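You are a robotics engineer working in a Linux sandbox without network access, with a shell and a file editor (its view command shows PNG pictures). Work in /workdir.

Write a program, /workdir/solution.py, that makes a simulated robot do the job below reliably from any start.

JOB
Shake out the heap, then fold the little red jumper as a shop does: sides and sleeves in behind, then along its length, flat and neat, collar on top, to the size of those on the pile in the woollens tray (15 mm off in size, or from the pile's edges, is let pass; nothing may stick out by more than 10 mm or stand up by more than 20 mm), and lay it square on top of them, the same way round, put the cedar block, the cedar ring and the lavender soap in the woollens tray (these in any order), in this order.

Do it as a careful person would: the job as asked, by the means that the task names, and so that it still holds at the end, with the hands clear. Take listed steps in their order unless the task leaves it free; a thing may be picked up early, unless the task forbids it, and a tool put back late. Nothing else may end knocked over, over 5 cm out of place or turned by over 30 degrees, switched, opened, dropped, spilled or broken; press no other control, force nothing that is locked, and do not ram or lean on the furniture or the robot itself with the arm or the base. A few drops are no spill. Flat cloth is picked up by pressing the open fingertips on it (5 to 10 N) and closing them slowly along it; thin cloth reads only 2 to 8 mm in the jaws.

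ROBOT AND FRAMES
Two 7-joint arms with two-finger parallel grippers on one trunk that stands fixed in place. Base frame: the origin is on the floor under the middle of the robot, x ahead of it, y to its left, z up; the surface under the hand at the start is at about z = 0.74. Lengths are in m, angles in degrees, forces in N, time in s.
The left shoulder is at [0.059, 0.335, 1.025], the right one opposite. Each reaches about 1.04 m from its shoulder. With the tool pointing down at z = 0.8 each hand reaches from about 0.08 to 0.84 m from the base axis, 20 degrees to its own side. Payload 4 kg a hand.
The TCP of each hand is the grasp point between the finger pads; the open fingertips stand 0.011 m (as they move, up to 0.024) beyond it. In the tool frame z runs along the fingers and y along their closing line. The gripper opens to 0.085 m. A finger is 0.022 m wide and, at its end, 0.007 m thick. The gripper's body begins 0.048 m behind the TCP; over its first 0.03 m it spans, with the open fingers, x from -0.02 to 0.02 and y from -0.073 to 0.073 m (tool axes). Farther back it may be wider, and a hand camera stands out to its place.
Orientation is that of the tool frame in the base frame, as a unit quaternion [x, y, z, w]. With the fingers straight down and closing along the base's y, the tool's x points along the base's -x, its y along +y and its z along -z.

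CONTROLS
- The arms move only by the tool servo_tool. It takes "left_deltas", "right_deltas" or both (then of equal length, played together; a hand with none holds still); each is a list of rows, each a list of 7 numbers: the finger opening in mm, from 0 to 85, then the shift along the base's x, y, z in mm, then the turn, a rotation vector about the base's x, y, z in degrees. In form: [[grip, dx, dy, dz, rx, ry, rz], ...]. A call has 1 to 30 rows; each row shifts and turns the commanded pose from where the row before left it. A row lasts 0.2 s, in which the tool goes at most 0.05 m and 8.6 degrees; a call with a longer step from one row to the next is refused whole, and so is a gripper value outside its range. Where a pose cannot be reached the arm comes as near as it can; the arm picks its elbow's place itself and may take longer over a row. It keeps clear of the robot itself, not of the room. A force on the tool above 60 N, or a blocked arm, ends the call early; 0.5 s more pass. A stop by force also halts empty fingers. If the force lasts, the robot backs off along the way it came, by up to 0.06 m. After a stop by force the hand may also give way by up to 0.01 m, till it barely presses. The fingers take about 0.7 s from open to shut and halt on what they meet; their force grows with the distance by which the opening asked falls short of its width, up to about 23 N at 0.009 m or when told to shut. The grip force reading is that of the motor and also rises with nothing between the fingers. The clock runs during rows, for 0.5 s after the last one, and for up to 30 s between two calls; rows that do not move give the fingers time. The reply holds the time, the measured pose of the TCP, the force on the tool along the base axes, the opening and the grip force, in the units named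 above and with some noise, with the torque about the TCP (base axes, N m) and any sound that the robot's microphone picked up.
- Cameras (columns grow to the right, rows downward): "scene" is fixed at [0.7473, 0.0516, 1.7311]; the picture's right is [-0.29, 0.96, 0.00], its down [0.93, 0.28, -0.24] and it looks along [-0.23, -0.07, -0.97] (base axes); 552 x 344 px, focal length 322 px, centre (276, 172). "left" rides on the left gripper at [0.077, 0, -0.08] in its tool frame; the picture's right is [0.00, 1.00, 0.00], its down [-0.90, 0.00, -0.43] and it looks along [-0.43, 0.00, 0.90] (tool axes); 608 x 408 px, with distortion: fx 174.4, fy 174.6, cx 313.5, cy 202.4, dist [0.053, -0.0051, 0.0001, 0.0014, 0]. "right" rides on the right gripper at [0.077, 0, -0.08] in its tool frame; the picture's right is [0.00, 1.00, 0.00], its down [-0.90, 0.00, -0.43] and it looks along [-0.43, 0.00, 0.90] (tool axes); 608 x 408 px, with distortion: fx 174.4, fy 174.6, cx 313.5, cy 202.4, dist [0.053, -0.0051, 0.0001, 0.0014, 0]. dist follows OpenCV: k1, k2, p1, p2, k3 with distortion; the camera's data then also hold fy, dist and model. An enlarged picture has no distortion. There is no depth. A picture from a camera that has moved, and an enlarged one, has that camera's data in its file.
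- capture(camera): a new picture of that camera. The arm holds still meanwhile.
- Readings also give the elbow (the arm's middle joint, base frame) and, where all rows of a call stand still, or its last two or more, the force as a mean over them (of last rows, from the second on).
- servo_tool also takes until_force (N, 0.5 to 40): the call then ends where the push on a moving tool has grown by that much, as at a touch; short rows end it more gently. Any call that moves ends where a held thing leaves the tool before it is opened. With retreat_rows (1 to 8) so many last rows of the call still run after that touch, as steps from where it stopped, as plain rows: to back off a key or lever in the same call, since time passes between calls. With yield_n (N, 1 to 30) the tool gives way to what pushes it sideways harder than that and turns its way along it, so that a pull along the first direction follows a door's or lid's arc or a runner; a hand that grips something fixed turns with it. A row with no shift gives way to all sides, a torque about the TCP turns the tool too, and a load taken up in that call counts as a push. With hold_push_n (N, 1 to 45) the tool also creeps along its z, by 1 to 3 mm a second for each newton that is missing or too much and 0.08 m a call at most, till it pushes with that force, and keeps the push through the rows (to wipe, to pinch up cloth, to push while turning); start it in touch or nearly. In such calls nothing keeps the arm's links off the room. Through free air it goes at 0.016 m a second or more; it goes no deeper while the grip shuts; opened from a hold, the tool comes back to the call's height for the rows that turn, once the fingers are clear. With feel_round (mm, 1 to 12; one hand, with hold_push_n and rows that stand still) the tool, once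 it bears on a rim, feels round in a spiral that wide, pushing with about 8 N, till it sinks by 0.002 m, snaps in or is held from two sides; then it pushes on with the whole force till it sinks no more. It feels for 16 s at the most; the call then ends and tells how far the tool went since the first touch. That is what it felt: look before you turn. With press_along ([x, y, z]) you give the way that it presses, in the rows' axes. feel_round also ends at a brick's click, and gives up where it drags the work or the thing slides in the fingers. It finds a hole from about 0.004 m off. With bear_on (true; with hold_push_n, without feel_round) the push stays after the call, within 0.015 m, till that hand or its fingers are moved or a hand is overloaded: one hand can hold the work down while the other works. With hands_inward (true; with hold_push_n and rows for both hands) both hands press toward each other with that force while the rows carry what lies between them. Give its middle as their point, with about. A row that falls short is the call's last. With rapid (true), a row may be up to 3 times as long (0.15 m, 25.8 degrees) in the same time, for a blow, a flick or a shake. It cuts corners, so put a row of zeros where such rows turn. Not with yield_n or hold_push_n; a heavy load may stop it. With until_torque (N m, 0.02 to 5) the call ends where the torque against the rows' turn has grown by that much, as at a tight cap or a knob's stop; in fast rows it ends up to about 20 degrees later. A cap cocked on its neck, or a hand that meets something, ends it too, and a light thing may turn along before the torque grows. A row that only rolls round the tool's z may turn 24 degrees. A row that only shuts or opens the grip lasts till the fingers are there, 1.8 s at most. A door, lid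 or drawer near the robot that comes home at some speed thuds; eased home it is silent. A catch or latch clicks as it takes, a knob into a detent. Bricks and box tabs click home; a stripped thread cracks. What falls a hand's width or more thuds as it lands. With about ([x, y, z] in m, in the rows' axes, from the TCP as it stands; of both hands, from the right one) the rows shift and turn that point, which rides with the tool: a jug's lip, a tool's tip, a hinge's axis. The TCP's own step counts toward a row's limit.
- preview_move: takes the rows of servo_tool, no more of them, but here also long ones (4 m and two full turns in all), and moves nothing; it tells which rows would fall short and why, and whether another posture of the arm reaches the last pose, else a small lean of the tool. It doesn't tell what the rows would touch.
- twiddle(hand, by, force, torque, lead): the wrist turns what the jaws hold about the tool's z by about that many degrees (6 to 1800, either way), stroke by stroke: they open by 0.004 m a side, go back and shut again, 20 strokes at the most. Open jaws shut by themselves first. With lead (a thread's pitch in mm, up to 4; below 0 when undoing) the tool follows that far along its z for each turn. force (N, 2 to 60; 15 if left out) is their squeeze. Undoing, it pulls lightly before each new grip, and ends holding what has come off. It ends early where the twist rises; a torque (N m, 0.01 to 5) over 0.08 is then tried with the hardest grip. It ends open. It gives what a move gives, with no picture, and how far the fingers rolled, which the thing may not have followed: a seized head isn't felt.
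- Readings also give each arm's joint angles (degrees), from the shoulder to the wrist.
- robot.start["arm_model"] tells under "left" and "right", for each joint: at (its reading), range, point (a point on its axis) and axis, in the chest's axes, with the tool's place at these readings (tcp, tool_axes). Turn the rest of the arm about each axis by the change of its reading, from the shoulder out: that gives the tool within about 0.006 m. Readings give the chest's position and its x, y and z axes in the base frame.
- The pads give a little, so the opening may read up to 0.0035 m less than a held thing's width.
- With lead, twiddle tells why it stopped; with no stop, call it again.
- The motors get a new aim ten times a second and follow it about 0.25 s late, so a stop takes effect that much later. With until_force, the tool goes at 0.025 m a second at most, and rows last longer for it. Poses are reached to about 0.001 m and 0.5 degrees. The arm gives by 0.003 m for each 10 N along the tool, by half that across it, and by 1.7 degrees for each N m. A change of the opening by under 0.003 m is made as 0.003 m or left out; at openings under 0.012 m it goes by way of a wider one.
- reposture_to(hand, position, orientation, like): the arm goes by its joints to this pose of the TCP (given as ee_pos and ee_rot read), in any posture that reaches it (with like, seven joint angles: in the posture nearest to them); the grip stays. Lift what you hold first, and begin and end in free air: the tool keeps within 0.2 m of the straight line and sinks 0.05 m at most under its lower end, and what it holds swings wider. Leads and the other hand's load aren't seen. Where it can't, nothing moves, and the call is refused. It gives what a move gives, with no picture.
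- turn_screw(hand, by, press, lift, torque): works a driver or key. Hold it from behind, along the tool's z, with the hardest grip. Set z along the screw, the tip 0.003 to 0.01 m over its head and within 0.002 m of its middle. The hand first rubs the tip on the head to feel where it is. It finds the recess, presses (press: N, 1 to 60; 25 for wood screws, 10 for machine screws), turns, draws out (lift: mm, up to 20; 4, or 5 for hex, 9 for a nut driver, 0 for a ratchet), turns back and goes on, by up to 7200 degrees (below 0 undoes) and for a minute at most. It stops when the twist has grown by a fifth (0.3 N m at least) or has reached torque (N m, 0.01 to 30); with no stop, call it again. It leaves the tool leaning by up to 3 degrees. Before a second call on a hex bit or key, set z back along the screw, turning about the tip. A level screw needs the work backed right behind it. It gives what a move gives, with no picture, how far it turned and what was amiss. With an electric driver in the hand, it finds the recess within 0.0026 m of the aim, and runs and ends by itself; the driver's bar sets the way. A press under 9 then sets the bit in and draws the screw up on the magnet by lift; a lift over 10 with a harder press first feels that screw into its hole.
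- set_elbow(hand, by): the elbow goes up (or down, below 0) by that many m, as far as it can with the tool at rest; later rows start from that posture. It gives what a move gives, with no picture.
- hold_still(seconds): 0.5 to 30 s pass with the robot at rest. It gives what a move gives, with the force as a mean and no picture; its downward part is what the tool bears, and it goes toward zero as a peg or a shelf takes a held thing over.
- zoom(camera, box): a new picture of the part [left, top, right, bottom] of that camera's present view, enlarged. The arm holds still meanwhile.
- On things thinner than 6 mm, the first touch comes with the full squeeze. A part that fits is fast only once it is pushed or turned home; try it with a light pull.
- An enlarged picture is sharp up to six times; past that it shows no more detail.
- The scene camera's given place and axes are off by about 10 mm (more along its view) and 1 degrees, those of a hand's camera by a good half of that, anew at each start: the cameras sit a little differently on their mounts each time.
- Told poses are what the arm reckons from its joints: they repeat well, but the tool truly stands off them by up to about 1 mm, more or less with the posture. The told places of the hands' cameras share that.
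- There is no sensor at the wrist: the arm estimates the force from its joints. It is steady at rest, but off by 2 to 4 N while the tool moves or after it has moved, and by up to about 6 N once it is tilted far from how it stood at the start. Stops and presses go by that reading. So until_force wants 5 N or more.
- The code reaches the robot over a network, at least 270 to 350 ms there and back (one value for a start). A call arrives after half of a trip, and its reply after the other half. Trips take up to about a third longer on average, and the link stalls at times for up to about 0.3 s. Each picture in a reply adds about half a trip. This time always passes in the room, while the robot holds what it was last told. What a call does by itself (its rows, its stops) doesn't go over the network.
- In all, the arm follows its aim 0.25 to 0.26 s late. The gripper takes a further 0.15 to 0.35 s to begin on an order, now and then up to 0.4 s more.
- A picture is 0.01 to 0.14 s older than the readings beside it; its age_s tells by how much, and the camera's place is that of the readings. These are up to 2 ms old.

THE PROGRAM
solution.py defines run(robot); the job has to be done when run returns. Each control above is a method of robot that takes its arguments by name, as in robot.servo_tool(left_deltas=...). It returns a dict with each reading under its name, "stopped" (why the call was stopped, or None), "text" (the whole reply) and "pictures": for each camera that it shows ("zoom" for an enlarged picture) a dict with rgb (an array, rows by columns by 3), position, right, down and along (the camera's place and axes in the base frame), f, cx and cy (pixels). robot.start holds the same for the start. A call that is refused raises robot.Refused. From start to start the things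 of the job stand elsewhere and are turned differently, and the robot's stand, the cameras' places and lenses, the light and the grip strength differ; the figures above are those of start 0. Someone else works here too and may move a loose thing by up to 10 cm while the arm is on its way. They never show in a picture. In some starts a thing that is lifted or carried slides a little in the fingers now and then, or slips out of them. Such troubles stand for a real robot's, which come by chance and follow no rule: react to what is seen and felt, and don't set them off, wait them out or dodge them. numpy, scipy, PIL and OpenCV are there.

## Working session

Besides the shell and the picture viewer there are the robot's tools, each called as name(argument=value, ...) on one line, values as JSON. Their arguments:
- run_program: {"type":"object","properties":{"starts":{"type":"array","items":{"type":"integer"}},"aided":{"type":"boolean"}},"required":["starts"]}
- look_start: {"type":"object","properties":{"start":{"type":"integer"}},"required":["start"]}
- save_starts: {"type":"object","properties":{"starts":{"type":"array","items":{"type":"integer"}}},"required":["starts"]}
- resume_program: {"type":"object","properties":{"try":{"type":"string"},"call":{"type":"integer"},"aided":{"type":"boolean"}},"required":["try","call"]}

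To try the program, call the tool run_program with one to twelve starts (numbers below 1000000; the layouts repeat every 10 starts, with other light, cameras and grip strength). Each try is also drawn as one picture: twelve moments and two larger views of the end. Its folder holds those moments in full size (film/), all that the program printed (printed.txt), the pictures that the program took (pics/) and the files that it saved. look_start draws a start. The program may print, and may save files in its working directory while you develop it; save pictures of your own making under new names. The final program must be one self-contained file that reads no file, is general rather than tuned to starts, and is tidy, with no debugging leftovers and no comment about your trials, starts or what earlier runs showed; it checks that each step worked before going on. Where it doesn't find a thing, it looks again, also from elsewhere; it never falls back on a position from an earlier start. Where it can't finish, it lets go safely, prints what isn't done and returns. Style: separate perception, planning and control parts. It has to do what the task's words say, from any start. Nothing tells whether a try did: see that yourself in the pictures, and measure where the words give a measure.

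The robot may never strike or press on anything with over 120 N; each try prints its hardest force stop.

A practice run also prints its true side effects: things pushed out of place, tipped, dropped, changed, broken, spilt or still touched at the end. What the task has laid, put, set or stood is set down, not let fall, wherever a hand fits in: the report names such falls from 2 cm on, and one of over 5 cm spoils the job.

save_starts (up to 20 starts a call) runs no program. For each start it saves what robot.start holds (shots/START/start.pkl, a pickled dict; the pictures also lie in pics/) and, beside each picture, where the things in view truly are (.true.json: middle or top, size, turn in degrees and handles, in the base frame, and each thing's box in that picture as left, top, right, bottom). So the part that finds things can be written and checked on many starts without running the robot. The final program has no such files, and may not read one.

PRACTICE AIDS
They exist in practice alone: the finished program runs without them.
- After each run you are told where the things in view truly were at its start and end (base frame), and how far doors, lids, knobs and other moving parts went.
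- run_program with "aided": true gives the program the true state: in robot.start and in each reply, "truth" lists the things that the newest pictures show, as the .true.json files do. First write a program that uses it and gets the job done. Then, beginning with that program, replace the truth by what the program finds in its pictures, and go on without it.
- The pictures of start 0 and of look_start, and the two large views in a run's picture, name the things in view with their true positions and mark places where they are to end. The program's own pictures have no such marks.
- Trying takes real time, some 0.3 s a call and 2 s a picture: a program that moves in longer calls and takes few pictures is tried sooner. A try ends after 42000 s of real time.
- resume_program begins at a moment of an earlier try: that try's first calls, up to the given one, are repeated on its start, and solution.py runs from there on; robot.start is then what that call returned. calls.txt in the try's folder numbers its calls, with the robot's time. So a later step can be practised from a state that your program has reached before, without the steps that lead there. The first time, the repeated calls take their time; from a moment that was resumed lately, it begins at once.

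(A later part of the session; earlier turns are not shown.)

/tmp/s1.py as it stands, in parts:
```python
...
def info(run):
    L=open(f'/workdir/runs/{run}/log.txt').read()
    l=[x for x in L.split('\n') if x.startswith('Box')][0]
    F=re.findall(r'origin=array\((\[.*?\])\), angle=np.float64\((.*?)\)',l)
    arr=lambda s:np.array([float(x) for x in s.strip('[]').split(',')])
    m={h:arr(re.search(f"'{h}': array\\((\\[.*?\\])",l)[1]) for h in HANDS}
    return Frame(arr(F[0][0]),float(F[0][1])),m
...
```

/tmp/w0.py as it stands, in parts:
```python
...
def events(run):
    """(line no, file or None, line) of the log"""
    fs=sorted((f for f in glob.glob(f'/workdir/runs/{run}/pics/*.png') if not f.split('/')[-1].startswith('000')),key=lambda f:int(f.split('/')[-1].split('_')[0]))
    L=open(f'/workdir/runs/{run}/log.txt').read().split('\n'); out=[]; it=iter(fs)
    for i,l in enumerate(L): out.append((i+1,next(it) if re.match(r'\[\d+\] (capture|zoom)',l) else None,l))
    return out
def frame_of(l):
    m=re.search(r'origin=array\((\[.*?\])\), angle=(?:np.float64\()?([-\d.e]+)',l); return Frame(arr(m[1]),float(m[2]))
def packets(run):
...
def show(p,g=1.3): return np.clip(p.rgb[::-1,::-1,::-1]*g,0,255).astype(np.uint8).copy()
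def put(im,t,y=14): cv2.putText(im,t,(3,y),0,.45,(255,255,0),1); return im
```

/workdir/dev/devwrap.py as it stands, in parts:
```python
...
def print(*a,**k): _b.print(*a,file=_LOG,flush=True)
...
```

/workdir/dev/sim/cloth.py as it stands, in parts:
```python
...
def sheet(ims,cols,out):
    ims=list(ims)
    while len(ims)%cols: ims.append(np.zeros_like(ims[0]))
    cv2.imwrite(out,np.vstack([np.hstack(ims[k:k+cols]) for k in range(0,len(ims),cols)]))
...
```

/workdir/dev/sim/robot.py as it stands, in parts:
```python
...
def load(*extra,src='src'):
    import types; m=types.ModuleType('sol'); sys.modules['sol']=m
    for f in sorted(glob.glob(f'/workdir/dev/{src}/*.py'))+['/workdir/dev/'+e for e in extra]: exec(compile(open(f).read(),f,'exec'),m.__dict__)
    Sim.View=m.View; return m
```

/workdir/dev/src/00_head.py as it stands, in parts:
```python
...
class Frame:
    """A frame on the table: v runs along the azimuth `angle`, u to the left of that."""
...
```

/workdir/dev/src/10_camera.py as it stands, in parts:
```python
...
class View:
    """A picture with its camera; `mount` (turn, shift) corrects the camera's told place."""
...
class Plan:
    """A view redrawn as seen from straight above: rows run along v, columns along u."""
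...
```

View /tmp/a.png

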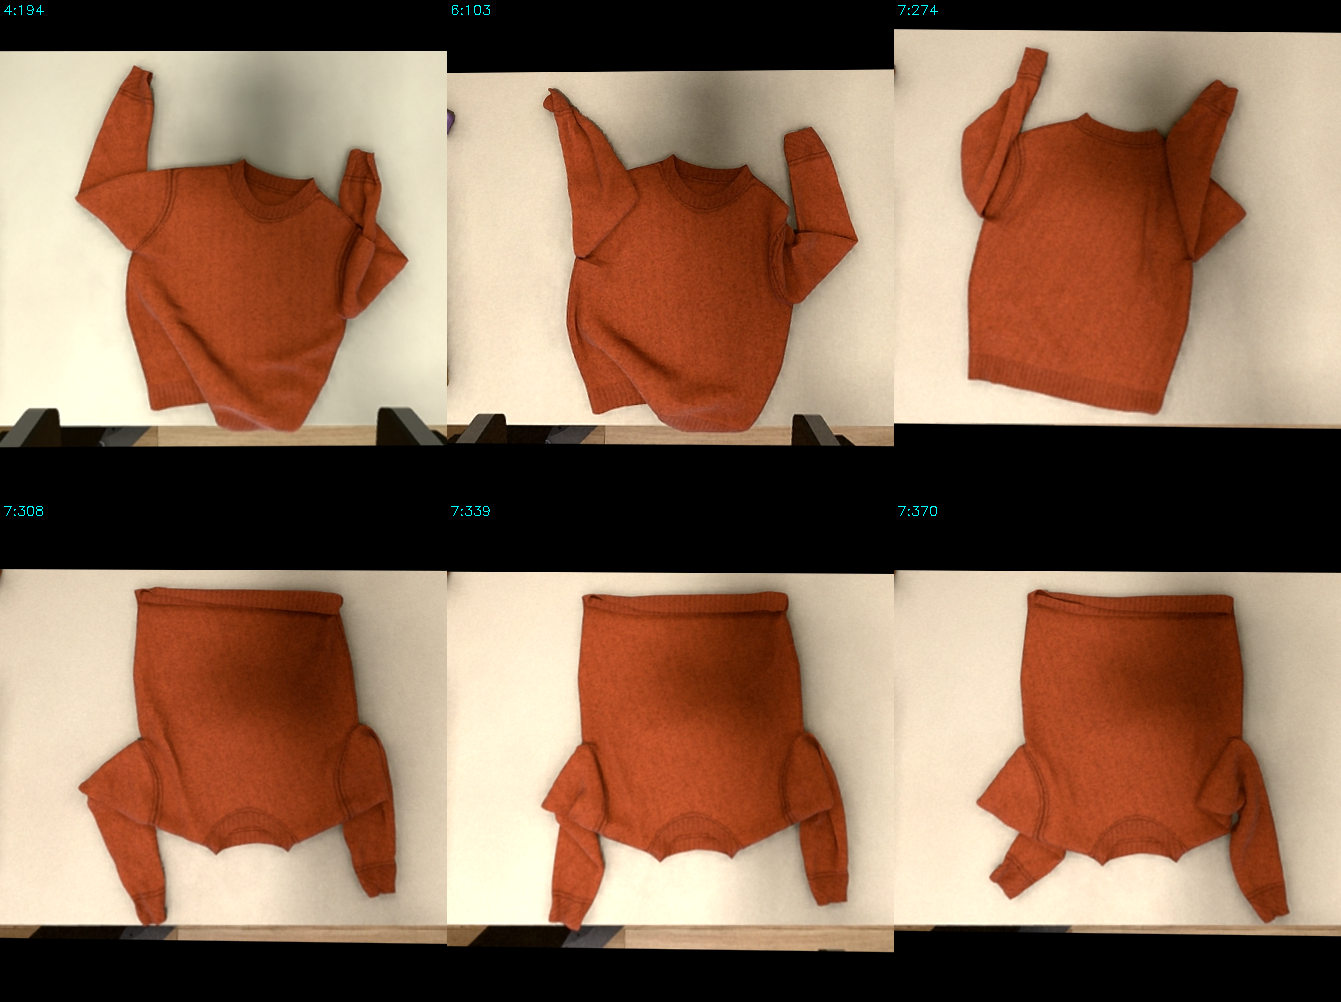

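```bash
cd /workdir/runs; p(){ sed -n "$2" 015_start$1/log.txt | sed 's/ F\[[^]]*\]//g' | cut -c1-200; echo; }; p 6 97,101p; p 4 188,192p; p 7 268,272p; p 2 148,151p; p 10 199,202p; p 8 159,162p; p 1 155,158p; cat > /tmp/w4.py <<'E'
from w0 import *
# every hem lay: pinch widths, goal, times of later calls, resulting frame
for run in sorted(glob.glob('/workdir/runs/015_start*'),key=lambda r:int(r.split('start')[1])):
    L=open(run+'/log.txt').read().split('\n')
    for i,l in enumerate(L):
        if re.search(r'L\[0\.(33|66|65)\d*,-0\.2\d*,0\.9\d*\] w8',l) and 'R[' in l:
            w=re.findall(r' w([\d.]+)',L[i-1]); t=[re.search(r' (\d+)s',x)[1] for x in L[i:i+4] if re.search(r' (\d+)s',x)]
            b=next((x for x in L[i:i+9] if x.startswith('body')),'-').replace('np.float64','').replace('array','').replace('Frame(origin=','')
            print(run[-2:],i+1,w,t,re.sub(r'(\.\d\d\d)\d+',r'\1',b))
E
cd /tmp; python3 w4.py
```

```text
[89] servo n10r 109s t=212.6 L[0.412,-0.217,0.848] w2.5 q[47,46,-13,81,7,35,37] R[0.38,-0.459,0.849] w1.5 q[-82,65,-91,122,63,66,45]
[90] servo n10r 146s t=217.3 L[0.334,-0.208,0.908] w85.1 q[50,41,-16,75,4,55,34] R[0.302,-0.448,0.909] w85.1 q[-92,59,-103,124,48,75,50]
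[91] servo n5r 25s t=220.0 L[0.4,0.298,1.05] w85.1 q[9,-1,8,108,-5,65,31]
[92] repos n0 8s t=223.5 L[0.4,0.3,1.05] w85.1 q[9,-1,8,108,-5,65,31]
[93] repos n0 12s t=228.5 R[0.454,-0.352,1.12] w85.1 q[-59,18,-76,85,20,83,-16]

[165] servo n10r 89s t=414.7 L[0.412,-0.215,0.848] w2.0 q[43,46,-21,82,16,35,30] R[0.38,-0.458,0.848] w2.0 q[-82,62,-88,122,61,62,48]
[166] servo n10r 113s t=419.2 L[0.334,-0.207,0.908] w84.8 q[46,42,-25,76,12,55,29] R[0.302,-0.448,0.908] w85.3 q[-93,56,-100,124,46,72,54]
[167] servo n5r 16s t=421.9 L[0.399,0.299,1.05] w84.8 q[-1,-1,-2,108,-5,64,31]
[168] repos n0 6s t=424.9 L[0.4,0.3,1.05] w84.8 q[-2,-1,-2,108,-5,64,31]
[169] repos n0 10s t=429.4 R[0.453,-0.353,1.12] w85.3 q[-60,18,-76,86,20,83,-16]

[235] servo n10r 120s t=566.3 L[0.411,-0.217,0.847] w1.5 q[45,46,-18,82,13,35,32] R[0.38,-0.458,0.848] w2.7 q[-82,61,-87,121,60,61,49]
[236] servo n10r 118s t=570.3 L[0.335,-0.207,0.908] w85.2 q[47,42,-22,75,9,55,31] R[0.302,-0.448,0.907] w85.2 q[-93,54,-99,124,45,70,55]
[237] servo n5r 6s t=573.0 L[0.4,0.298,1.051] w85.2 q[2,-1,1,108,-5,65,31]
[238] repos n0 6s t=576.1 L[0.4,0.3,1.05] w85.2 q[2,-1,1,108,-5,65,32]
[239] repos n0 12s t=581.4 R[0.453,-0.353,1.12] w85.2 q[-60,18,-76,86,19,83,-16]

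[128] servo n12 334s t=326.6 L[0.477,0.076,0.916] w15.6 q[11,29,-16,97,-10,49,76] R[0.469,-0.043,0.916] w10.0 q[8,31,-27,98,0,45,-125]
[129] servo n11 281s t=330.6 L[0.387,0.081,0.978] w85.3 q[10,15,-19,106,-12,53,72] R[0.38,-0.038,0.978] w85.3 q[10,17,-30,105,-4,50,-130]
[130] repos n0 51s t=337.6 R[0.43,-0.399,1.12] w85.3 q[-75,20,-87,88,22,84,-11]
[131] servo n5r 7s t=340.4 L[0.356,0.033,1.121] w85.3 q[78,17,48,77,-12,91,-32]

[177] servo n13 349s t=424.4 L[0.534,0.106,0.961] w9.2 q[-11,37,-46,85,14,60,55] R[0.538,-0.018,0.962] w12.7 q[3,40,-41,76,14,62,-128]
[178] servo n13 343s t=429.0 L[0.383,0.101,0.977] w84.8 q[-20,19,-56,109,4,50,52] R[0.388,-0.023,0.977] w85.3 q[-1,24,-49,101,8,52,-135]
[179] repos n0 51s t=436.2 R[0.431,-0.4,1.12] w85.3 q[-75,20,-87,88,22,84,-12]
[180] servo n5r 6s t=438.8 L[0.357,0.055,1.121] w84.8 q[48,12,6,79,-1,88,-42]

[139] servo n12 336s t=333.5 L[0.504,0.072,0.938] w12.8 q[4,32,-26,90,-1,53,63] R[0.508,-0.06,0.938] w10.7 q[6,33,-27,88,0,55,-117]
[140] servo n12 286s t=337.8 L[0.384,0.069,0.977] w84.7 q[3,16,-32,106,-6,51,59] R[0.388,-0.063,0.977] w84.7 q[3,18,-33,105,-5,52,-120]
[141] repos n0 34s t=344.2 R[0.431,-0.4,1.12] w84.7 q[-75,20,-87,88,22,84,-12]
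[142] servo n5r 7s t=346.8 L[0.357,0.016,1.12] w84.7 q[70,17,35,75,-10,90,-37]

[138] servo n12 284s t=325.7 L[0.507,0.061,0.939] w9.7 q[-4,37,-43,88,12,56,57] R[0.5,-0.081,0.94] w13.5 q[-7,34,-43,92,12,53,-129]
[139] servo n12 281s t=330.0 L[0.388,0.068,0.977] w85.3 q[-10,22,-51,104,4,52,55] R[0.38,-0.074,0.978] w85.3 q[-11,19,-51,108,3,50,-132]
[140] repos n0 20s t=337.1 R[0.43,-0.4,1.12] w85.3 q[-75,21,-87,88,22,84,-12]
[141] servo n5r 7s t=339.7 L[0.359,0.008,1.121] w85.3 q[60,17,18,73,-5,91,-43]

t0 99 ['1.6', '1.9'] ['69', '6', '4', '10'] body ([ 0.306, -0.323]), angle=(-7.340)) [-0.     0.363] -6.1 False True False
t0 114 ['1.9', '1.9'] ['102', '8', '5', '15'] body ([ 0.68 , -0.391]), angle=(-180.947)) [-0.006  0.358] -181.8 True True False
t0 367 ['1.9', '2.6'] ['72', '6', '6', '11'] body ([ 0.305, -0.328]), angle=(-7.775)) [-0.001  0.362] -5.5 True True True
t1 86 ['1.9', '1.9'] ['80', '5', '6', '11'] body ([ 0.307, -0.322]), angle=(-7.144)) [0.003 0.362] -5.2 False True False
t1 101 ['2.7', '1.9'] ['106', '6', '4', '16'] body ([ 0.681, -0.39 ]), angle=(-182.895)) [-0.006  0.353] -185.5 True True False
t1 333 ['1.9', '2.4'] ['120', '7', '10', '13'] body ([ 0.306, -0.318]), angle=(-9.469)) [0.07 0.35] 4.0 False False False
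t1 348 ['2.4', '2.7'] ['124', '9', '4', '19'] body ([ 0.686, -0.389]), angle=(-178.130)) [0.002 0.353] -174.6 True True False
t2 106 ['1.6', '2.0'] ['79', '6', '7', '11'] body ([ 0.305, -0.323]), angle=(-8.016)) [-0.004  0.363] -7.8 True True True
t2 287 ['2.0', '2.0'] ['93', '8', '10', '12'] body ([ 0.309, -0.327]), angle=(-8.486)) [-0.     0.359] -9.1 True True True
t3 209 ['1.5', '2.1'] ['83', '4', '7', '10'] body ([ 0.307, -0.324]), angle=(-6.826)) [-0.002  0.358] -5.2 False True False
t3 224 ['2.1', '2.4'] ['108', '7', '6', '13'] body ([ 0.684, -0.388]), angle=(-178.798)) [-0.005  0.352] -174.4 True True True
t4 189 ['2.0', '2.0'] ['113', '16', '6', '10'] -
t4 327 ['2.4', '2.0'] ['113', '8', '9', '12'] body ([ 0.304, -0.323]), angle=(-4.724)) [-0.005  0.357] -5.3 False True False
t4 342 ['2.0', '2.0'] ['117', '7', '5', '16'] body ([ 0.681, -0.384]), angle=(-181.279)) [-0.007  0.352] -183.0 True True False
t5 103 ['2.9', '2.9'] ['86', '6', '6', '11'] body ([ 0.303, -0.327]), angle=(-7.705)) [-0.012  0.355] -7.4 True True False
t5 299 ['2.4', '2.9'] ['75', '7', '8', '9'] body ([ 0.306, -0.326]), angle=(-8.016)) [-0.007  0.355] -10.6 False True False
t5 314 ['2.9', '2.9'] ['117', '9', '7', '14'] body ([ 0.678, -0.407]), angle=(-184.655)) [0.002 0.341] -182.4 True True False
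t6 98 ['2.5', '1.5'] ['146', '25', '8', '12'] -
t6 220 ['2.9', '2.1'] ['99', '4', '8', '12'] body ([ 0.296, -0.333]), angle=(-5.546)) [-0.004  0.352] -7.6 False True False
t6 235 ['3.2', '2.5'] ['80', '7', '4', '14'] body ([ 0.684, -0.389]), angle=(-184.081)) [-0.004  0.358] -186.4 True True False
t7 168 ['2.1', '2.7'] ['77', '5', '4', '10'] body ([ 0.298, -0.323]), angle=(-8.464)) [-0.008  0.357] -9.4 True True True
t7 269 ['1.5', '2.7'] ['118', '6', '6', '12'] body ([ 0.283, -0.3  ]), angle=(-8.899)) [-0.012  0.356] -10.9 False False True
t7 303 ['3.3', '3.6'] ['95', '6', '3', '13'] body ([ 0.685, -0.386]), angle=(-175.105)) [-0.009  0.329] -177.9 True False True
t7 334 ['3.3', '3.9'] ['89', '8', '4', '16'] body ([ 0.678, -0.386]), angle=(-175.476)) [-0.01   0.329] -177.2 True False True
t7 365 ['3.6', '3.9'] ['138', '10', '8', '16'] body ([ 0.676, -0.387]), angle=(-178.791)) [0.004 0.333] -177.0 True False False
t8 117 ['2.9', '1.7'] ['77', '6', '7', '10'] body ([ 0.308, -0.327]), angle=(-6.464)) [-0.007  0.354] -4.0 True True True
t8 349 ['2.0', '2.3'] ['78', '4', '5', '9'] body ([ 0.306, -0.321]), angle=(-5.851)) [0.005 0.359] -5.6 False True True
t8 364 ['2.3', '2.0'] ['109', '8', '7', '14'] body ([ 0.683, -0.39 ]), angle=(-185.274)) [-0.005  0.351] -185.2 True True False
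t9 86 ['1.7', '2.3'] ['91', '6', '9', '11'] body ([ 0.309, -0.319]), angle=(-7.972)) [0.001 0.346] -6.8 False False False
t9 101 ['2.3', '2.3'] ['146', '7', '6', '14'] body ([ 0.7  , -0.391]), angle=(-182.574)) [-0.005  0.35 ] -182.2 True True False
t9 334 ['1.7', '2.3'] ['114', '7', '8', '14'] body ([ 0.3  , -0.321]), angle=(-8.111)) [-0.004  0.358] -8.2 False True False
t9 349 ['2.3', '2.9'] ['130', '8', '4', '16'] body ([ 0.694, -0.393]), angle=(-180.752)) [0.002 0.353] -179.0 True True False
10 99 ['2.0', '2.5'] ['114', '6', '6', '10'] body ([ 0.294, -0.312]), angle=(-7.758)) [-0.004  0.354] -9.1 False True False
10 114 ['2.5', '3.5'] ['138', '8', '7', '14'] body ([ 0.681, -0.394]), angle=(-179.878)) [0.008 0.328] -177.6 True False False
10 145 ['3.5', '4.5'] ['133', '8', '7', '14'] body ([ 0.682, -0.384]), angle=(-179.364)) [-0.003  0.335] -179.6 True True False
10 323 ['2.7', '2.5'] ['110', '8', '8', '15'] body ([ 0.308, -0.32 ]), angle=(-10.127)) [0.013 0.346] -8.3 False True False
10 338 ['2.5', '2.7'] ['91', '6', '5', '18'] body ([ 0.7  , -0.385]), angle=(-181.155)) [-0.004  0.354] -180.7 True True False
11 88 ['1.1', '2.0'] ['142', '7', '7', '10'] body ([ 0.256, -0.282]), angle=(-5.580)) [-0.004  0.358] -7.6 False False False
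11 122 ['2.0', '2.0'] ['144', '8', '5', '17'] body ([ 0.678, -0.395]), angle=(-181.545)) [-0.001  0.356] -181.6 True True False
```

```bash
cat > /tmp/w5.py <<'E'
from w0 import *
ims=[]
for k in range(12):
    run=f'015_start{k}'; G,m=info(run); E=events(run); s=''; n=-1; body=None; last=None
    for i,f,l in E:
        if l.startswith('ROUND'): s+=' || '; n+=1; body=None
        if re.search(r'R\[0\.45\d*,-0\.(72|92)\d*,1\.[35]',l) and last!='d':
            s+='d'+re.search(r' w([\d.]+)',l)[1]+' '; last='d'
        if l.startswith('strand'): last='s'
        if re.search(r'L\[0\.28\d*,-0\.1[56]\d*,1\.1',l): s+='CUFF '
        if l.startswith('body'): body=(E[i-2][1],l)
        if l.startswith('strip') and body:
            for (ff,ll),h in((body,.004),((E[i-2][1],l),.01)):
                v=View(load(ff),m['right']); im=show(Plan(v,frame_of(ll),(-.27,.27) if h<.01 else(-.12,.12),(-.02,.5),h,.0021))
                ims.append(im)
            ims[-2:]=[put(np.hstack(ims[-2:]),f'{k}/{n} {round(frame_of(body[1]).angle)}')]; body=None
    print(k,s)
sheet(ims,4,'/tmp/a.png')
E
cd /tmp; OMP_NUM_THREADS=1 python3 w5.py
```

```text
0  || d3.8 CUFF  || d7.7 d8.0 d5.1 CUFF 
1  || d6.7 CUFF  || d8.1 d5.1 d4.3 CUFF 
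2  || d4.8 CUFF  || d3.6 d4.8 CUFF 
3  || d4.8 CUFF  || d4.8 d4.5 d6.3 CUFF 
4  || d9.9 d6.0 CUFF d4.3 CUFF d4.1 CUFF  || d4.8 d3.6 d6.9 d4.8 CUFF 
5  || d11.2 d4.0 CUFF  || d4.4 CUFF 
6  || d4.7 CUFF  || d4.7 d7.6 d8.0 d4.4 CUFF 
7  || d5.1 CUFF d4.8 CUFF d4.5 CUFF  || d3.9 CUFF 
8  || d11.3 d4.3 CUFF  || d7.5 d6.1 d5.5 CUFF 
9  || d4.9 CUFF  || d6.1 d3.5 d4.3 CUFF 
10  || d5.3 CUFF  || d7.5 d7.3 CUFF 
11  || d3.5 CUFF  || d7.9 d6.4 d6.4 d5.3 
```

View /tmp/a.png

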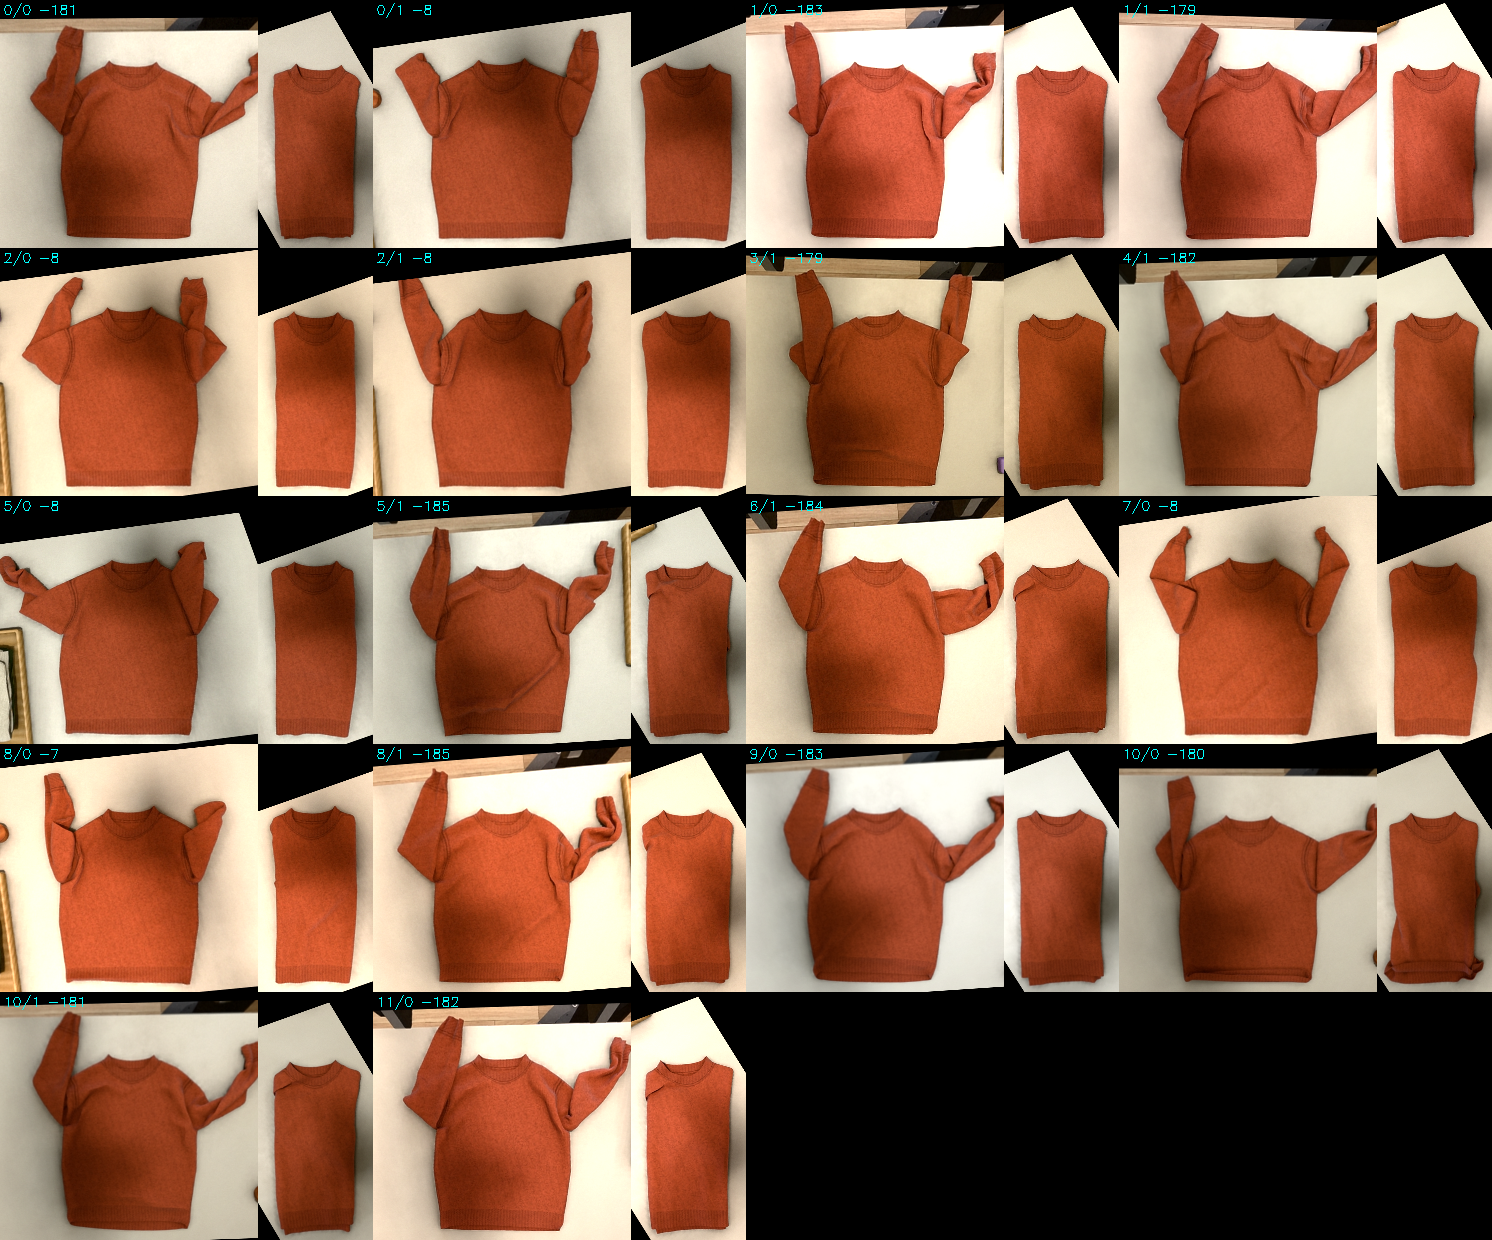

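```bash
cd /workdir/dev; wc -l src/*.py e8.py dry.py mock.py devwrap.py build.sh; cat src/00_head.py src/30_tool.py src/35_paths.py
```

```text
   69 src/00_head.py
   95 src/10_camera.py
   95 src/15_things.py
   85 src/17_tray.py
  313 src/20_cloth.py
  169 src/30_tool.py
  203 src/35_paths.py
   56 src/40_grasp.py
  145 src/50_control.py
  391 src/60_job.py
   53 e8.py
   52 dry.py
   57 mock.py
   40 devwrap.py
    4 build.sh
 1827 total
"""Shake out a jumper, fold it, lay it on the pile and put the small things in the tray.

Parts: geometry, perception (pictures in, measures out), planning (measures in,
hand paths out), control (hand paths to the robot) and the job that ties them up.
Lengths are in metres, angles in degrees and finger openings in millimetres.
"""
from dataclasses import dataclass, replace
from functools import partial

import cv2
import numpy as np
from scipy import ndimage
from scipy.optimize import least_squares
from scipy.spatial.transform import Rotation

HANDS = ("left", "right")
OTHER = {"left": "right", "right": "left"}
SIDE = {"left": 1, "right": -1}
SHOULDER = {"left": np.array([0.059, 0.335, 1.025]), "right": np.array([0.059, -0.335, 1.025])}
TABLE = 0.74
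UP = np.array([0.0, 0.0, 1.0])


class Setback(Exception):
    """A step did not come out as it should."""


# ---------------------------------------------------------------- geometry

def norm(v):
    return float(np.linalg.norm(v))


def unit(v):
    return np.asarray(v, float) / (norm(v) + 1e-12)


def azimuth(v):
    return float(np.degrees(np.arctan2(v[1], v[0])))


def heading(angle):
    return np.array([np.cos(np.radians(angle)), np.sin(np.radians(angle))])


def wrap(angle, period=360):
    return (angle + period / 2) % period - period / 2


def above(xy, height):
    return np.array([xy[0], xy[1], TABLE + height])


@dataclass
class Frame:
    """A frame on the table: v runs along the azimuth `angle`, u to the left of that."""
    origin: np.ndarray
    angle: float

    @property
    def axes(self):
        return np.array([heading(self.angle + 90), heading(self.angle)])

    def world(self, uv):
        return self.origin + np.asarray(uv, float) @ self.axes

    def local(self, xy):
        return (np.asarray(xy, float)[..., :2] - self.origin) @ self.axes.T



# ---------------------------------------------------------------- planning

UPPER_ARM, FOREARM = 0.421, 0.314
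WRIST = 0.3095               # from the wrist's centre to the TCP
ARM_SPAN = (0.295, 0.705)    # the wrist stays between these distances from its shoulder
WRIST_BEND = 94              # and is bent no more than this
FAST, BRISK, EASY, SLOW = 0.12, 0.075, 0.045, 0.02   # metres a row


@dataclass
class Aim:
    """Where a hand is to be; what is None stays as it is."""
    pos: np.ndarray = None
    rot: Rotation = None
    grip: float = None


@dataclass
class Step:
    """A straight stretch of the path of one hand or both."""
    aims: dict
    speed: float = EASY
    rows: int = 1


def leant(rot, lean, toward):
    """The orientation with its fingers swung toward an azimuth."""
    x, y = heading(toward)
    return Rotation.from_rotvec(np.radians(lean) * np.array([y, -x, 0])) * rot


def tool(camera, lean=0.0, toward=None):
    """Fingers down with the camera on the side of an azimuth, then leant toward that or another azimuth."""
    upright = Rotation.from_euler("z", camera, degrees=True) * Rotation.from_euler("x", 180, degrees=True)
    return leant(upright, lean, camera if toward is None else toward)


def camera_side(rot):
    return azimuth(rot.apply([0, 1, 0])) + 90


def outward(hand, xy):
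    return azimuth(xy[:2] - SHOULDER[hand][:2])


def yaw(hand, aim):
    """The camera's azimuth, counted so that the last joint doesn't pass half a turn."""
    out = outward(hand, aim.pos)
    return out + wrap(camera_side(aim.rot) - out)


def reaches(hand, xy, rot):
    return ARM_SPAN[0] < norm(tips_at(xy, 0.03, rot) - WRIST * rot.apply(UP) - SHOULDER[hand]) < ARM_SPAN[1]


def within_reach(hand, pos, rot):
    """The orientation, leant from or toward the shoulder just as far as the arm's span and its wrist need."""
    out, fingers = pos - SHOULDER[hand], rot.apply(UP)
    leans = np.radians(np.arange(-100, 30, 0.25))
    angles = np.maximum(np.arccos(np.clip(fingers @ unit(out), -1, 1)) + leans, 0)
    ahead = norm(out) * np.cos(angles) - WRIST
    span = np.hypot(ahead, norm(out) * np.sin(angles))
    slant = np.arccos(np.clip((FOREARM ** 2 + span ** 2 - UPPER_ARM ** 2) / (2 * FOREARM * span), -1, 1))
    easy = (ARM_SPAN[0] < span) & (span < ARM_SPAN[1]) & (np.arccos(ahead / span) - slant < np.radians(WRIST_BEND))
    lean = min(leans[easy], key=abs, default=leans[np.argmin(span)])
    return Rotation.from_rotvec(unit(np.cross(out, fingers)) * lean) * rot


def tip_reach(opening):
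    """How far the fingertips stand beyond the TCP."""
    return float(np.interp(opening, [0, 20, 40, 60, 85], [0.0237, 0.0237, 0.0221, 0.0186, 0.0105]))


def tips_at(xy, height, rot, opening=0):
    """The TCP's place that brings the fingertips over xy with their lowest corner at that height."""
    corner = np.abs(rot.as_matrix()[2, :2]) @ [0.011, 0.007 + opening / 2000]
    return above(xy, height + corner) - tip_reach(opening) * rot.apply(UP)


def single(hand, xy, height, rot, grip=None):
    """One hand with its fingertips at a place."""
    for _ in range(4):
        rot = within_reach(hand, tips_at(xy, height, rot), rot)
    return {hand: Aim(tips_at(xy, height, rot), rot, grip)}


@dataclass
class Hold:
    """Cloth between both hands: where they took it, the azimuth of their line, which runs from the right hand
    to the left one, how far apart they are and the side of each one's camera, counted from that line."""
    middle: np.ndarray
    line: float
    span: float
    cameras: dict

    def between(self, points, lean=12.0, pitch=0.0):
        """The fingertips at points (x, y, height); they lean together and, by `pitch`, to the line's right."""
        line, aims = azimuth(points["left"] - points["right"]), {}
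        for hand, point in points.items():
            rot = leant(tool(line + self.cameras[hand], lean, line + 90 + 90 * SIDE[hand]), pitch, line - 90)
            aims.update(single(hand, point[:2], point[2], rot))
        return aims

    def at(self, middle, height, line=90.0, **leans):
        half = self.span / 2 * heading(line)
        return self.between({hand: np.r_[middle + SIDE[hand] * half, height] for hand in HANDS}, **leans)


def pause(hands, rows, grip=None):
    return Step({hand: Aim(grip=grip) for hand in hands}, rows=rows)


def raised(aims, by, grip=None):
    return {hand: Aim(aim.pos + by * UP, aim.rot, grip) for hand, aim in aims.items()}


def let_go(aims, opening=28):
    """Opens the hands where they stand and lifts them off."""
    return [pause(aims, 1, opening), pause(aims, 3), Step(raised(aims, 0.045), 0.025), Step(raised(aims, 0.13, 85), EASY)]


REST = Aim(np.array([0.40, 0.30, 1.05]), tool(-30, 10))


def lookout(xy):
    """A hand's pose for a picture of the table round a point."""
    return Aim(np.array([max(xy[0] - 0.05, 0.42), xy[1], 1.12]), tool(0, 7))


@dataclass
class Pinch:
    """A pinch of cloth: its middle on the table, the tool's orientation and the opening it starts from."""
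    xy: np.ndarray
    rot: Rotation
    opening: float
    inward: float             # the azimuth in which a second try moves
    floor: float = -0.003     # the height that the fingertips are sent to

    def bolder(self):
        """The pinch for another try: wider, deeper and farther in."""
        return replace(self, xy=self.xy + 0.007 * heading(self.inward), floor=self.floor - 0.001,
                       opening=min(80, self.opening + 14))


def pinch_tool(hand, xy, camera, lean=0.0):
    """Jaws level and the camera toward an azimuth, swung and leant from there as little as the reach needs."""
    off = wrap(outward(hand, xy) - camera, 180)
    choices = [(np.clip(off, -swing, swing), tilt) for swing in range(0, 61, 5) for tilt in range(-22, 44, 2)]
    for swing, tilt in sorted(choices, key=lambda choice: 2 * abs(choice[0]) + abs(choice[1] - lean)):
        if reaches(hand, xy, tool(camera + swing, tilt)):
            return tool(camera + swing, tilt)
    raise Setback(f"the {hand} hand can't reach the cloth")


def pinch_steps(pinches):
    """The step to a place over the cloth, and those that go down onto it with open fingers
    and shut them slowly, the fingertips keeping their height."""
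    def stage(part, lift=0.0, lagging=0.0):
        creep = 0.0016 * (part == 0)     # a row that only shuts would wait for the fingers
        return {hand: Aim(tips_at(p.xy + creep * heading(camera_side(p.rot)), p.floor + lift, p.rot,
                                  min(part + lagging, 1) * p.opening), p.rot, part * p.opening)
                for hand, p in pinches.items()}

    count = 4 if max(p.opening for p in pinches.values()) > 50 else 3
    closing = [Step(stage(1 - row / count, lagging=1 / count)) for row in range(1, count + 1)]
    return Step(stage(1, 0.1), 0.1), [Step(stage(1, 0.04), EASY), Step(stage(1), SLOW), Step(stage(1)),
                                      *closing, Step(stage(0), rows=2)]


# --- shaking out and laying flat

LANE = 0.46          # the jumper is drawn out along this line across the table
FACING = {"left": 180, "right": 0}
HEM_NEAR, HEM_FAR = Frame(np.array([0.305, -0.325]), -8), Frame(np.array([0.68, -0.39]), 180)


def end_pinch(hand, end, camera, lean=0.0):
    """A pinch across the end of a strand of cloth, the camera as near an azimuth as that allows."""
    out = outward(hand, end.xy)
    camera = out + np.clip(wrap(camera - out) + np.clip(wrap(end.angle - camera, 180), -40, 40), -155, 155)
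    return Pinch(end.xy, pinch_tool(hand, end.xy, camera, lean), 70, end.angle + 180)


def shake(at, height, times):
    """Up and down; `at` gives the hands' aims for a height."""
    top = at(height)
    return [Step(top, 0.1), *[pause(top, 1), Step(at(height - 0.1), FAST), pause(top, 1), Step(top, FAST)] * times]


def draw_path(start, height, shakes):
    """The right hand lets the jumper hang, shakes it and lays it down along the lane."""
    def hanging(h):
        return single("right", [LANE, -0.19 - height], h, tool(-90, 45))

    laid = single("right", [LANE, -0.2], 0.025, tool(-70, 15))
    return [Step(raised({"right": start}, 0.1), 0.06), *shake(hanging, height, shakes), pause(laid, 2),
            Step(laid, BRISK), *let_go(laid, 70)]


def cuff_pinches(strand):
    return {"left": end_pinch("left", strand.left, -90, 15), "right": end_pinch("right", strand.right, 90)}


def cuff_path(hold, start):
    """Both hands spread the sleeves, shake the body down and lay it with the hem trailing toward the robot."""
    hold = replace(hold, span=np.clip(hold.span + 0.02, 0.64, 0.73), cameras=FACING)

    def spread(x, height):
        return hold.at([x, -0.16 - hold.span / 2], height, lean=12 - 25 * height, pitch=20)

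    lay = [Step(spread(*place), 0.05) for place in ((0.29, 0.36), (0.49, 0.22), (0.655, 0.03))]
    return [Step(raised(start, 0.08), 0.06), *shake(lambda h: spread(0.40, h), 0.41, 2),
            Step(spread(0.29, 0.41), 0.05), pause(HANDS, 2), *lay, *let_go(lay[-1].aims, 50)]


def hem_pinches(hem):
    """Both hands across the hem, near its corners; a shallow pinch leaves the hem flat when it is let go."""
    line, pinches = 90 + wrap(hem.frame.angle, 180), {}
    for hand in HANDS:
        xy = hem.frame.world([0, 0.003]) + SIDE[hand] * (hem.width / 2 - 0.014) * heading(line)
        pinches[hand] = Pinch(xy, pinch_tool(hand, xy, line + FACING[hand], 10), 32, hem.frame.angle)
    return pinches


def hem_path(hold, frame, goal):
    """Both hands lift the hem, shake the body and draw it out flat in the frame `goal`."""
    hold = replace(hold, span=HEM_WIDTH - 0.024)
    first, line = (90 + wrap(f.angle, 180) for f in (frame, goal))
    high, start = np.array([0.45, -0.39]), goal.world([0, 0.455])
    laid = hold.at(goal.world([0, 0.013]), 0.012, line)
    return [Step(hold.at(frame.world([0, 0.07]), 0.13, first), 0.06),
            *shake(lambda h: hold.at(high, h, line, pitch=15), 0.53, 1),
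            Step(hold.at(start, 0.47, line), 0.05), pause(HANDS, 1), Step(hold.at(start, 0.40, line), 0.04),
            Step(laid, 0.055), *let_go(laid)]


def sleeve_pinch(body):
    """A pinch of the left sleeve where it trails past the shoulder."""
    hand, xy = "right" if body.left > 0 else "left", body.trailing_sleeve()
    if xy is None:
        raise Setback("a sleeve lies hidden at the shoulder")
    return {hand: Pinch(xy, pinch_tool(hand, xy, wrap(body.collar.angle, 180)), 70, body.collar.angle + 180)}


def sleeve_path(body, tray):
    """The hand that holds the left sleeve slides it out from the shoulder, short of the tray."""
    (hand, pinch), = sleeve_pinch(body).items()
    slide = [Step(single(hand, tray.right_of(body.collar.world([body.left * u, v]), 0.05), height, pinch.rot), 0.035)
             for u, v, height in ((0.2, 0.385, 0.02), (0.26, 0.345, 0.03))]
    return slide + let_go(slide[-1].aims, 50)


def retreat_path(aims, holding):
    """Of these hands, those holding cloth lay it down on the free side of the table; another goes along above."""
    x, y, _ = np.transpose([aims[hand].pos for hand in holding])
    across = np.array([LANE - x.mean(), min(max(0, -0.6 - y.mean()), -0.25 - y.max()), 0])
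    high = {hand: Aim(np.r_[aim.pos[:2], max(aim.pos[2], TABLE + 0.35)], aim.rot) for hand, aim in aims.items()}
    over = {hand: Aim(aim.pos + across, aim.rot) for hand, aim in high.items()}
    low = {hand: Aim(above(over[hand].pos, 0.07), over[hand].rot) for hand in holding}
    return [Step(high), Step(over), Step(low)]


# --- folding the sides in

@dataclass
class SideFold:
    """Both sides and sleeves go in behind in one move: the jumper, front up, is pinched at shoulder and hem
    on the one fold line and lifted, so that this side falls behind it. It is then lowered to and fro:
    the other sleeve is laid first, the other side over that, and the chest on top."""
    shoulder: tuple = (0.092, 0.320)    # where the hands pinch, (u, v)
    hem: tuple = (0.076, 0.020)
    opening: float = 44
    pull: float = 0.007                 # how far each hand draws the fold line taut
    sleeve_turn: float = 0.385          # the hands' heights as the sleeve's fold and the other side's fold touch down
    side_turn: tuple = (0.199, 0.156)
    sleeve_shift: float = 0.03          # how far toward the hem the sleeve is laid
    speed: float = 0.04

    def pinches(self, body):
        side = body.left
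        places = sorted([body.collar.world(np.multiply(self.shoulder, [side, 1])),
                         body.hem.world(np.multiply(self.hem, [side, 1]))], key=lambda xy: xy[0])
        camera, middle = azimuth(places[1] - places[0]), np.mean(places, axis=0)
        return {hand: Pinch(xy, pinch_tool(hand, xy, camera), self.opening, azimuth(middle - xy))
                for hand, xy in zip(HANDS, places)}

    def path(self, hold, body):
        """The steps from the pinch on, and the frame in which they lay the strip."""
        frame, side = body.hem, body.left
        hands = ("right", "left") if side > 0 else ("left", "right")
        angle, middle = (-22, [0.47, -0.33]) if side > 0 else (60, [0.46, -0.38])
        goal = Frame(middle - 0.18 * heading(angle), angle)
        half, hem_half = self.shoulder[0], self.hem[0]
        first = self.hem[1] - self.pull

        def at(frame, us, heights, shift=0.0):
            length = np.sqrt((hold.span + 2 * self.pull) ** 2 - np.ptp(us) ** 2 - np.ptp(heights) ** 2)
            return hold.between({hand: np.r_[frame.world([side * u, v - shift]), height] for hand, u, v, height
                                 in zip(hands, us, (first + length, first), heights)}, lean=0)

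        def between(part):
            turned = frame.angle + part * wrap(goal.angle - frame.angle)
            centre = frame.world([0, 0.17]) + part * (goal.world([0, 0.17]) - frame.world([0, 0.17]))
            return Frame(centre - 0.17 * heading(turned), turned)

        drop = self.side_turn[0] - self.side_turn[1]
        out = self.sleeve_turn - self.side_turn[0] - half
        start = out - (0.49 - self.sleeve_turn)
        count = 1 + int(abs(wrap(goal.angle - frame.angle)) / 15)
        lift = [Step(at(frame, (0.07, 0.05), (0.12, 0.12)), 0.06), Step(at(frame, (0, 0), (0.32, 0.32)), BRISK),
                *[Step(at(between(part), (start, start), [0.53] * 2, part * self.sleeve_shift), 0.07)
                  for part in np.arange(count + 1) / count],
                pause(HANDS, 3)]
        laid = at(goal, (half, hem_half), (0.02, 0.02))
        lay = [at(goal, (start, start), (0.49, 0.49 - drop / 2), self.sleeve_shift),
               at(goal, (out, out), (self.sleeve_turn, self.sleeve_turn - drop / 2), self.sleeve_shift),
               at(goal, (-half, -hem_half), self.side_turn), laid]
        return [*lift, *[Step(aims, self.speed) for aims in lay], *let_go(laid)], goal


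# --- folding along the length, onto the pile

@dataclass
class LengthFold:
    """The strip is pinched at both edges half way along and lifted, so that its halves hang back to back.
    They are drawn onto the pile from its far side, the collar's half on top."""
    top: float = 0.158                  # from the pinches to the top of the collar
    inset: float = 0.024
    opening: float = 80
    lean: float = 16
    landing: tuple = ((0.24, 0.19), (0.15, 0.14), (0.06, 0.07), (0.0, 0.025))    # (way still to go, height)
    ridge: float = -0.05                # where the hands end, from the pile's middle
    speed: float = 0.04

    def pinches(self, strip):
        frame, v = strip.hem, strip.neck[1] - self.top
        edges = np.minimum(np.median(strip.sides(v + np.linspace(-0.04, 0.04, 9)), axis=1), strip.chest)
        pinches = {}
        for (hand, side), edge in zip(SIDE.items(), edges):
            xy = frame.world([side * (edge - self.inset), v])
            pinches[hand] = Pinch(xy, pinch_tool(hand, xy, frame.angle - 90, 14 * side), self.opening,
                                  frame.angle - 90 * side)
        return pinches

    def path(self, hold, strip, pile):
        """The steps from the pinch on."""
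        shift = strip.hem.local(hold.middle)[0] - (strip.chest[0] - strip.chest[1]) / 2
        turn = hold.line - strip.hem.angle

        def over_pile(way, height):
            return hold.at(pile.world([shift, self.ridge + way]), PILE_TOP + height, pile.angle + turn, lean=self.lean)

        lay = [Step(over_pile(*place), self.speed) for place in self.landing]
        return [Step(hold.at(hold.middle, 0.23, hold.line, lean=self.lean), self.speed),
                Step(over_pile(self.landing[0][0], 0.23), EASY), pause(HANDS, 3), *lay, *let_go(lay[-1].aims)]


PAT_PLACES = [(0.046, -0.066), (-0.046, -0.066), (-0.046, -0.03), (0.046, -0.03)]


def pat_path(xy, pile, depth=0.01, opening=40):
    """The left hand's open fingertips press the packet down at a place."""
    def at(height):
        rot = tool(pile.angle - 90 * PAT_TURN)
        return {"left": Aim(tips_at(xy, PILE_TOP + height, rot, opening), rot, opening)}

    return [Step(at(0.065), BRISK), Step(at(depth), 0.025), pause(["left"], 1), Step(at(0.065), EASY)]


PAT_TURN = 0
```

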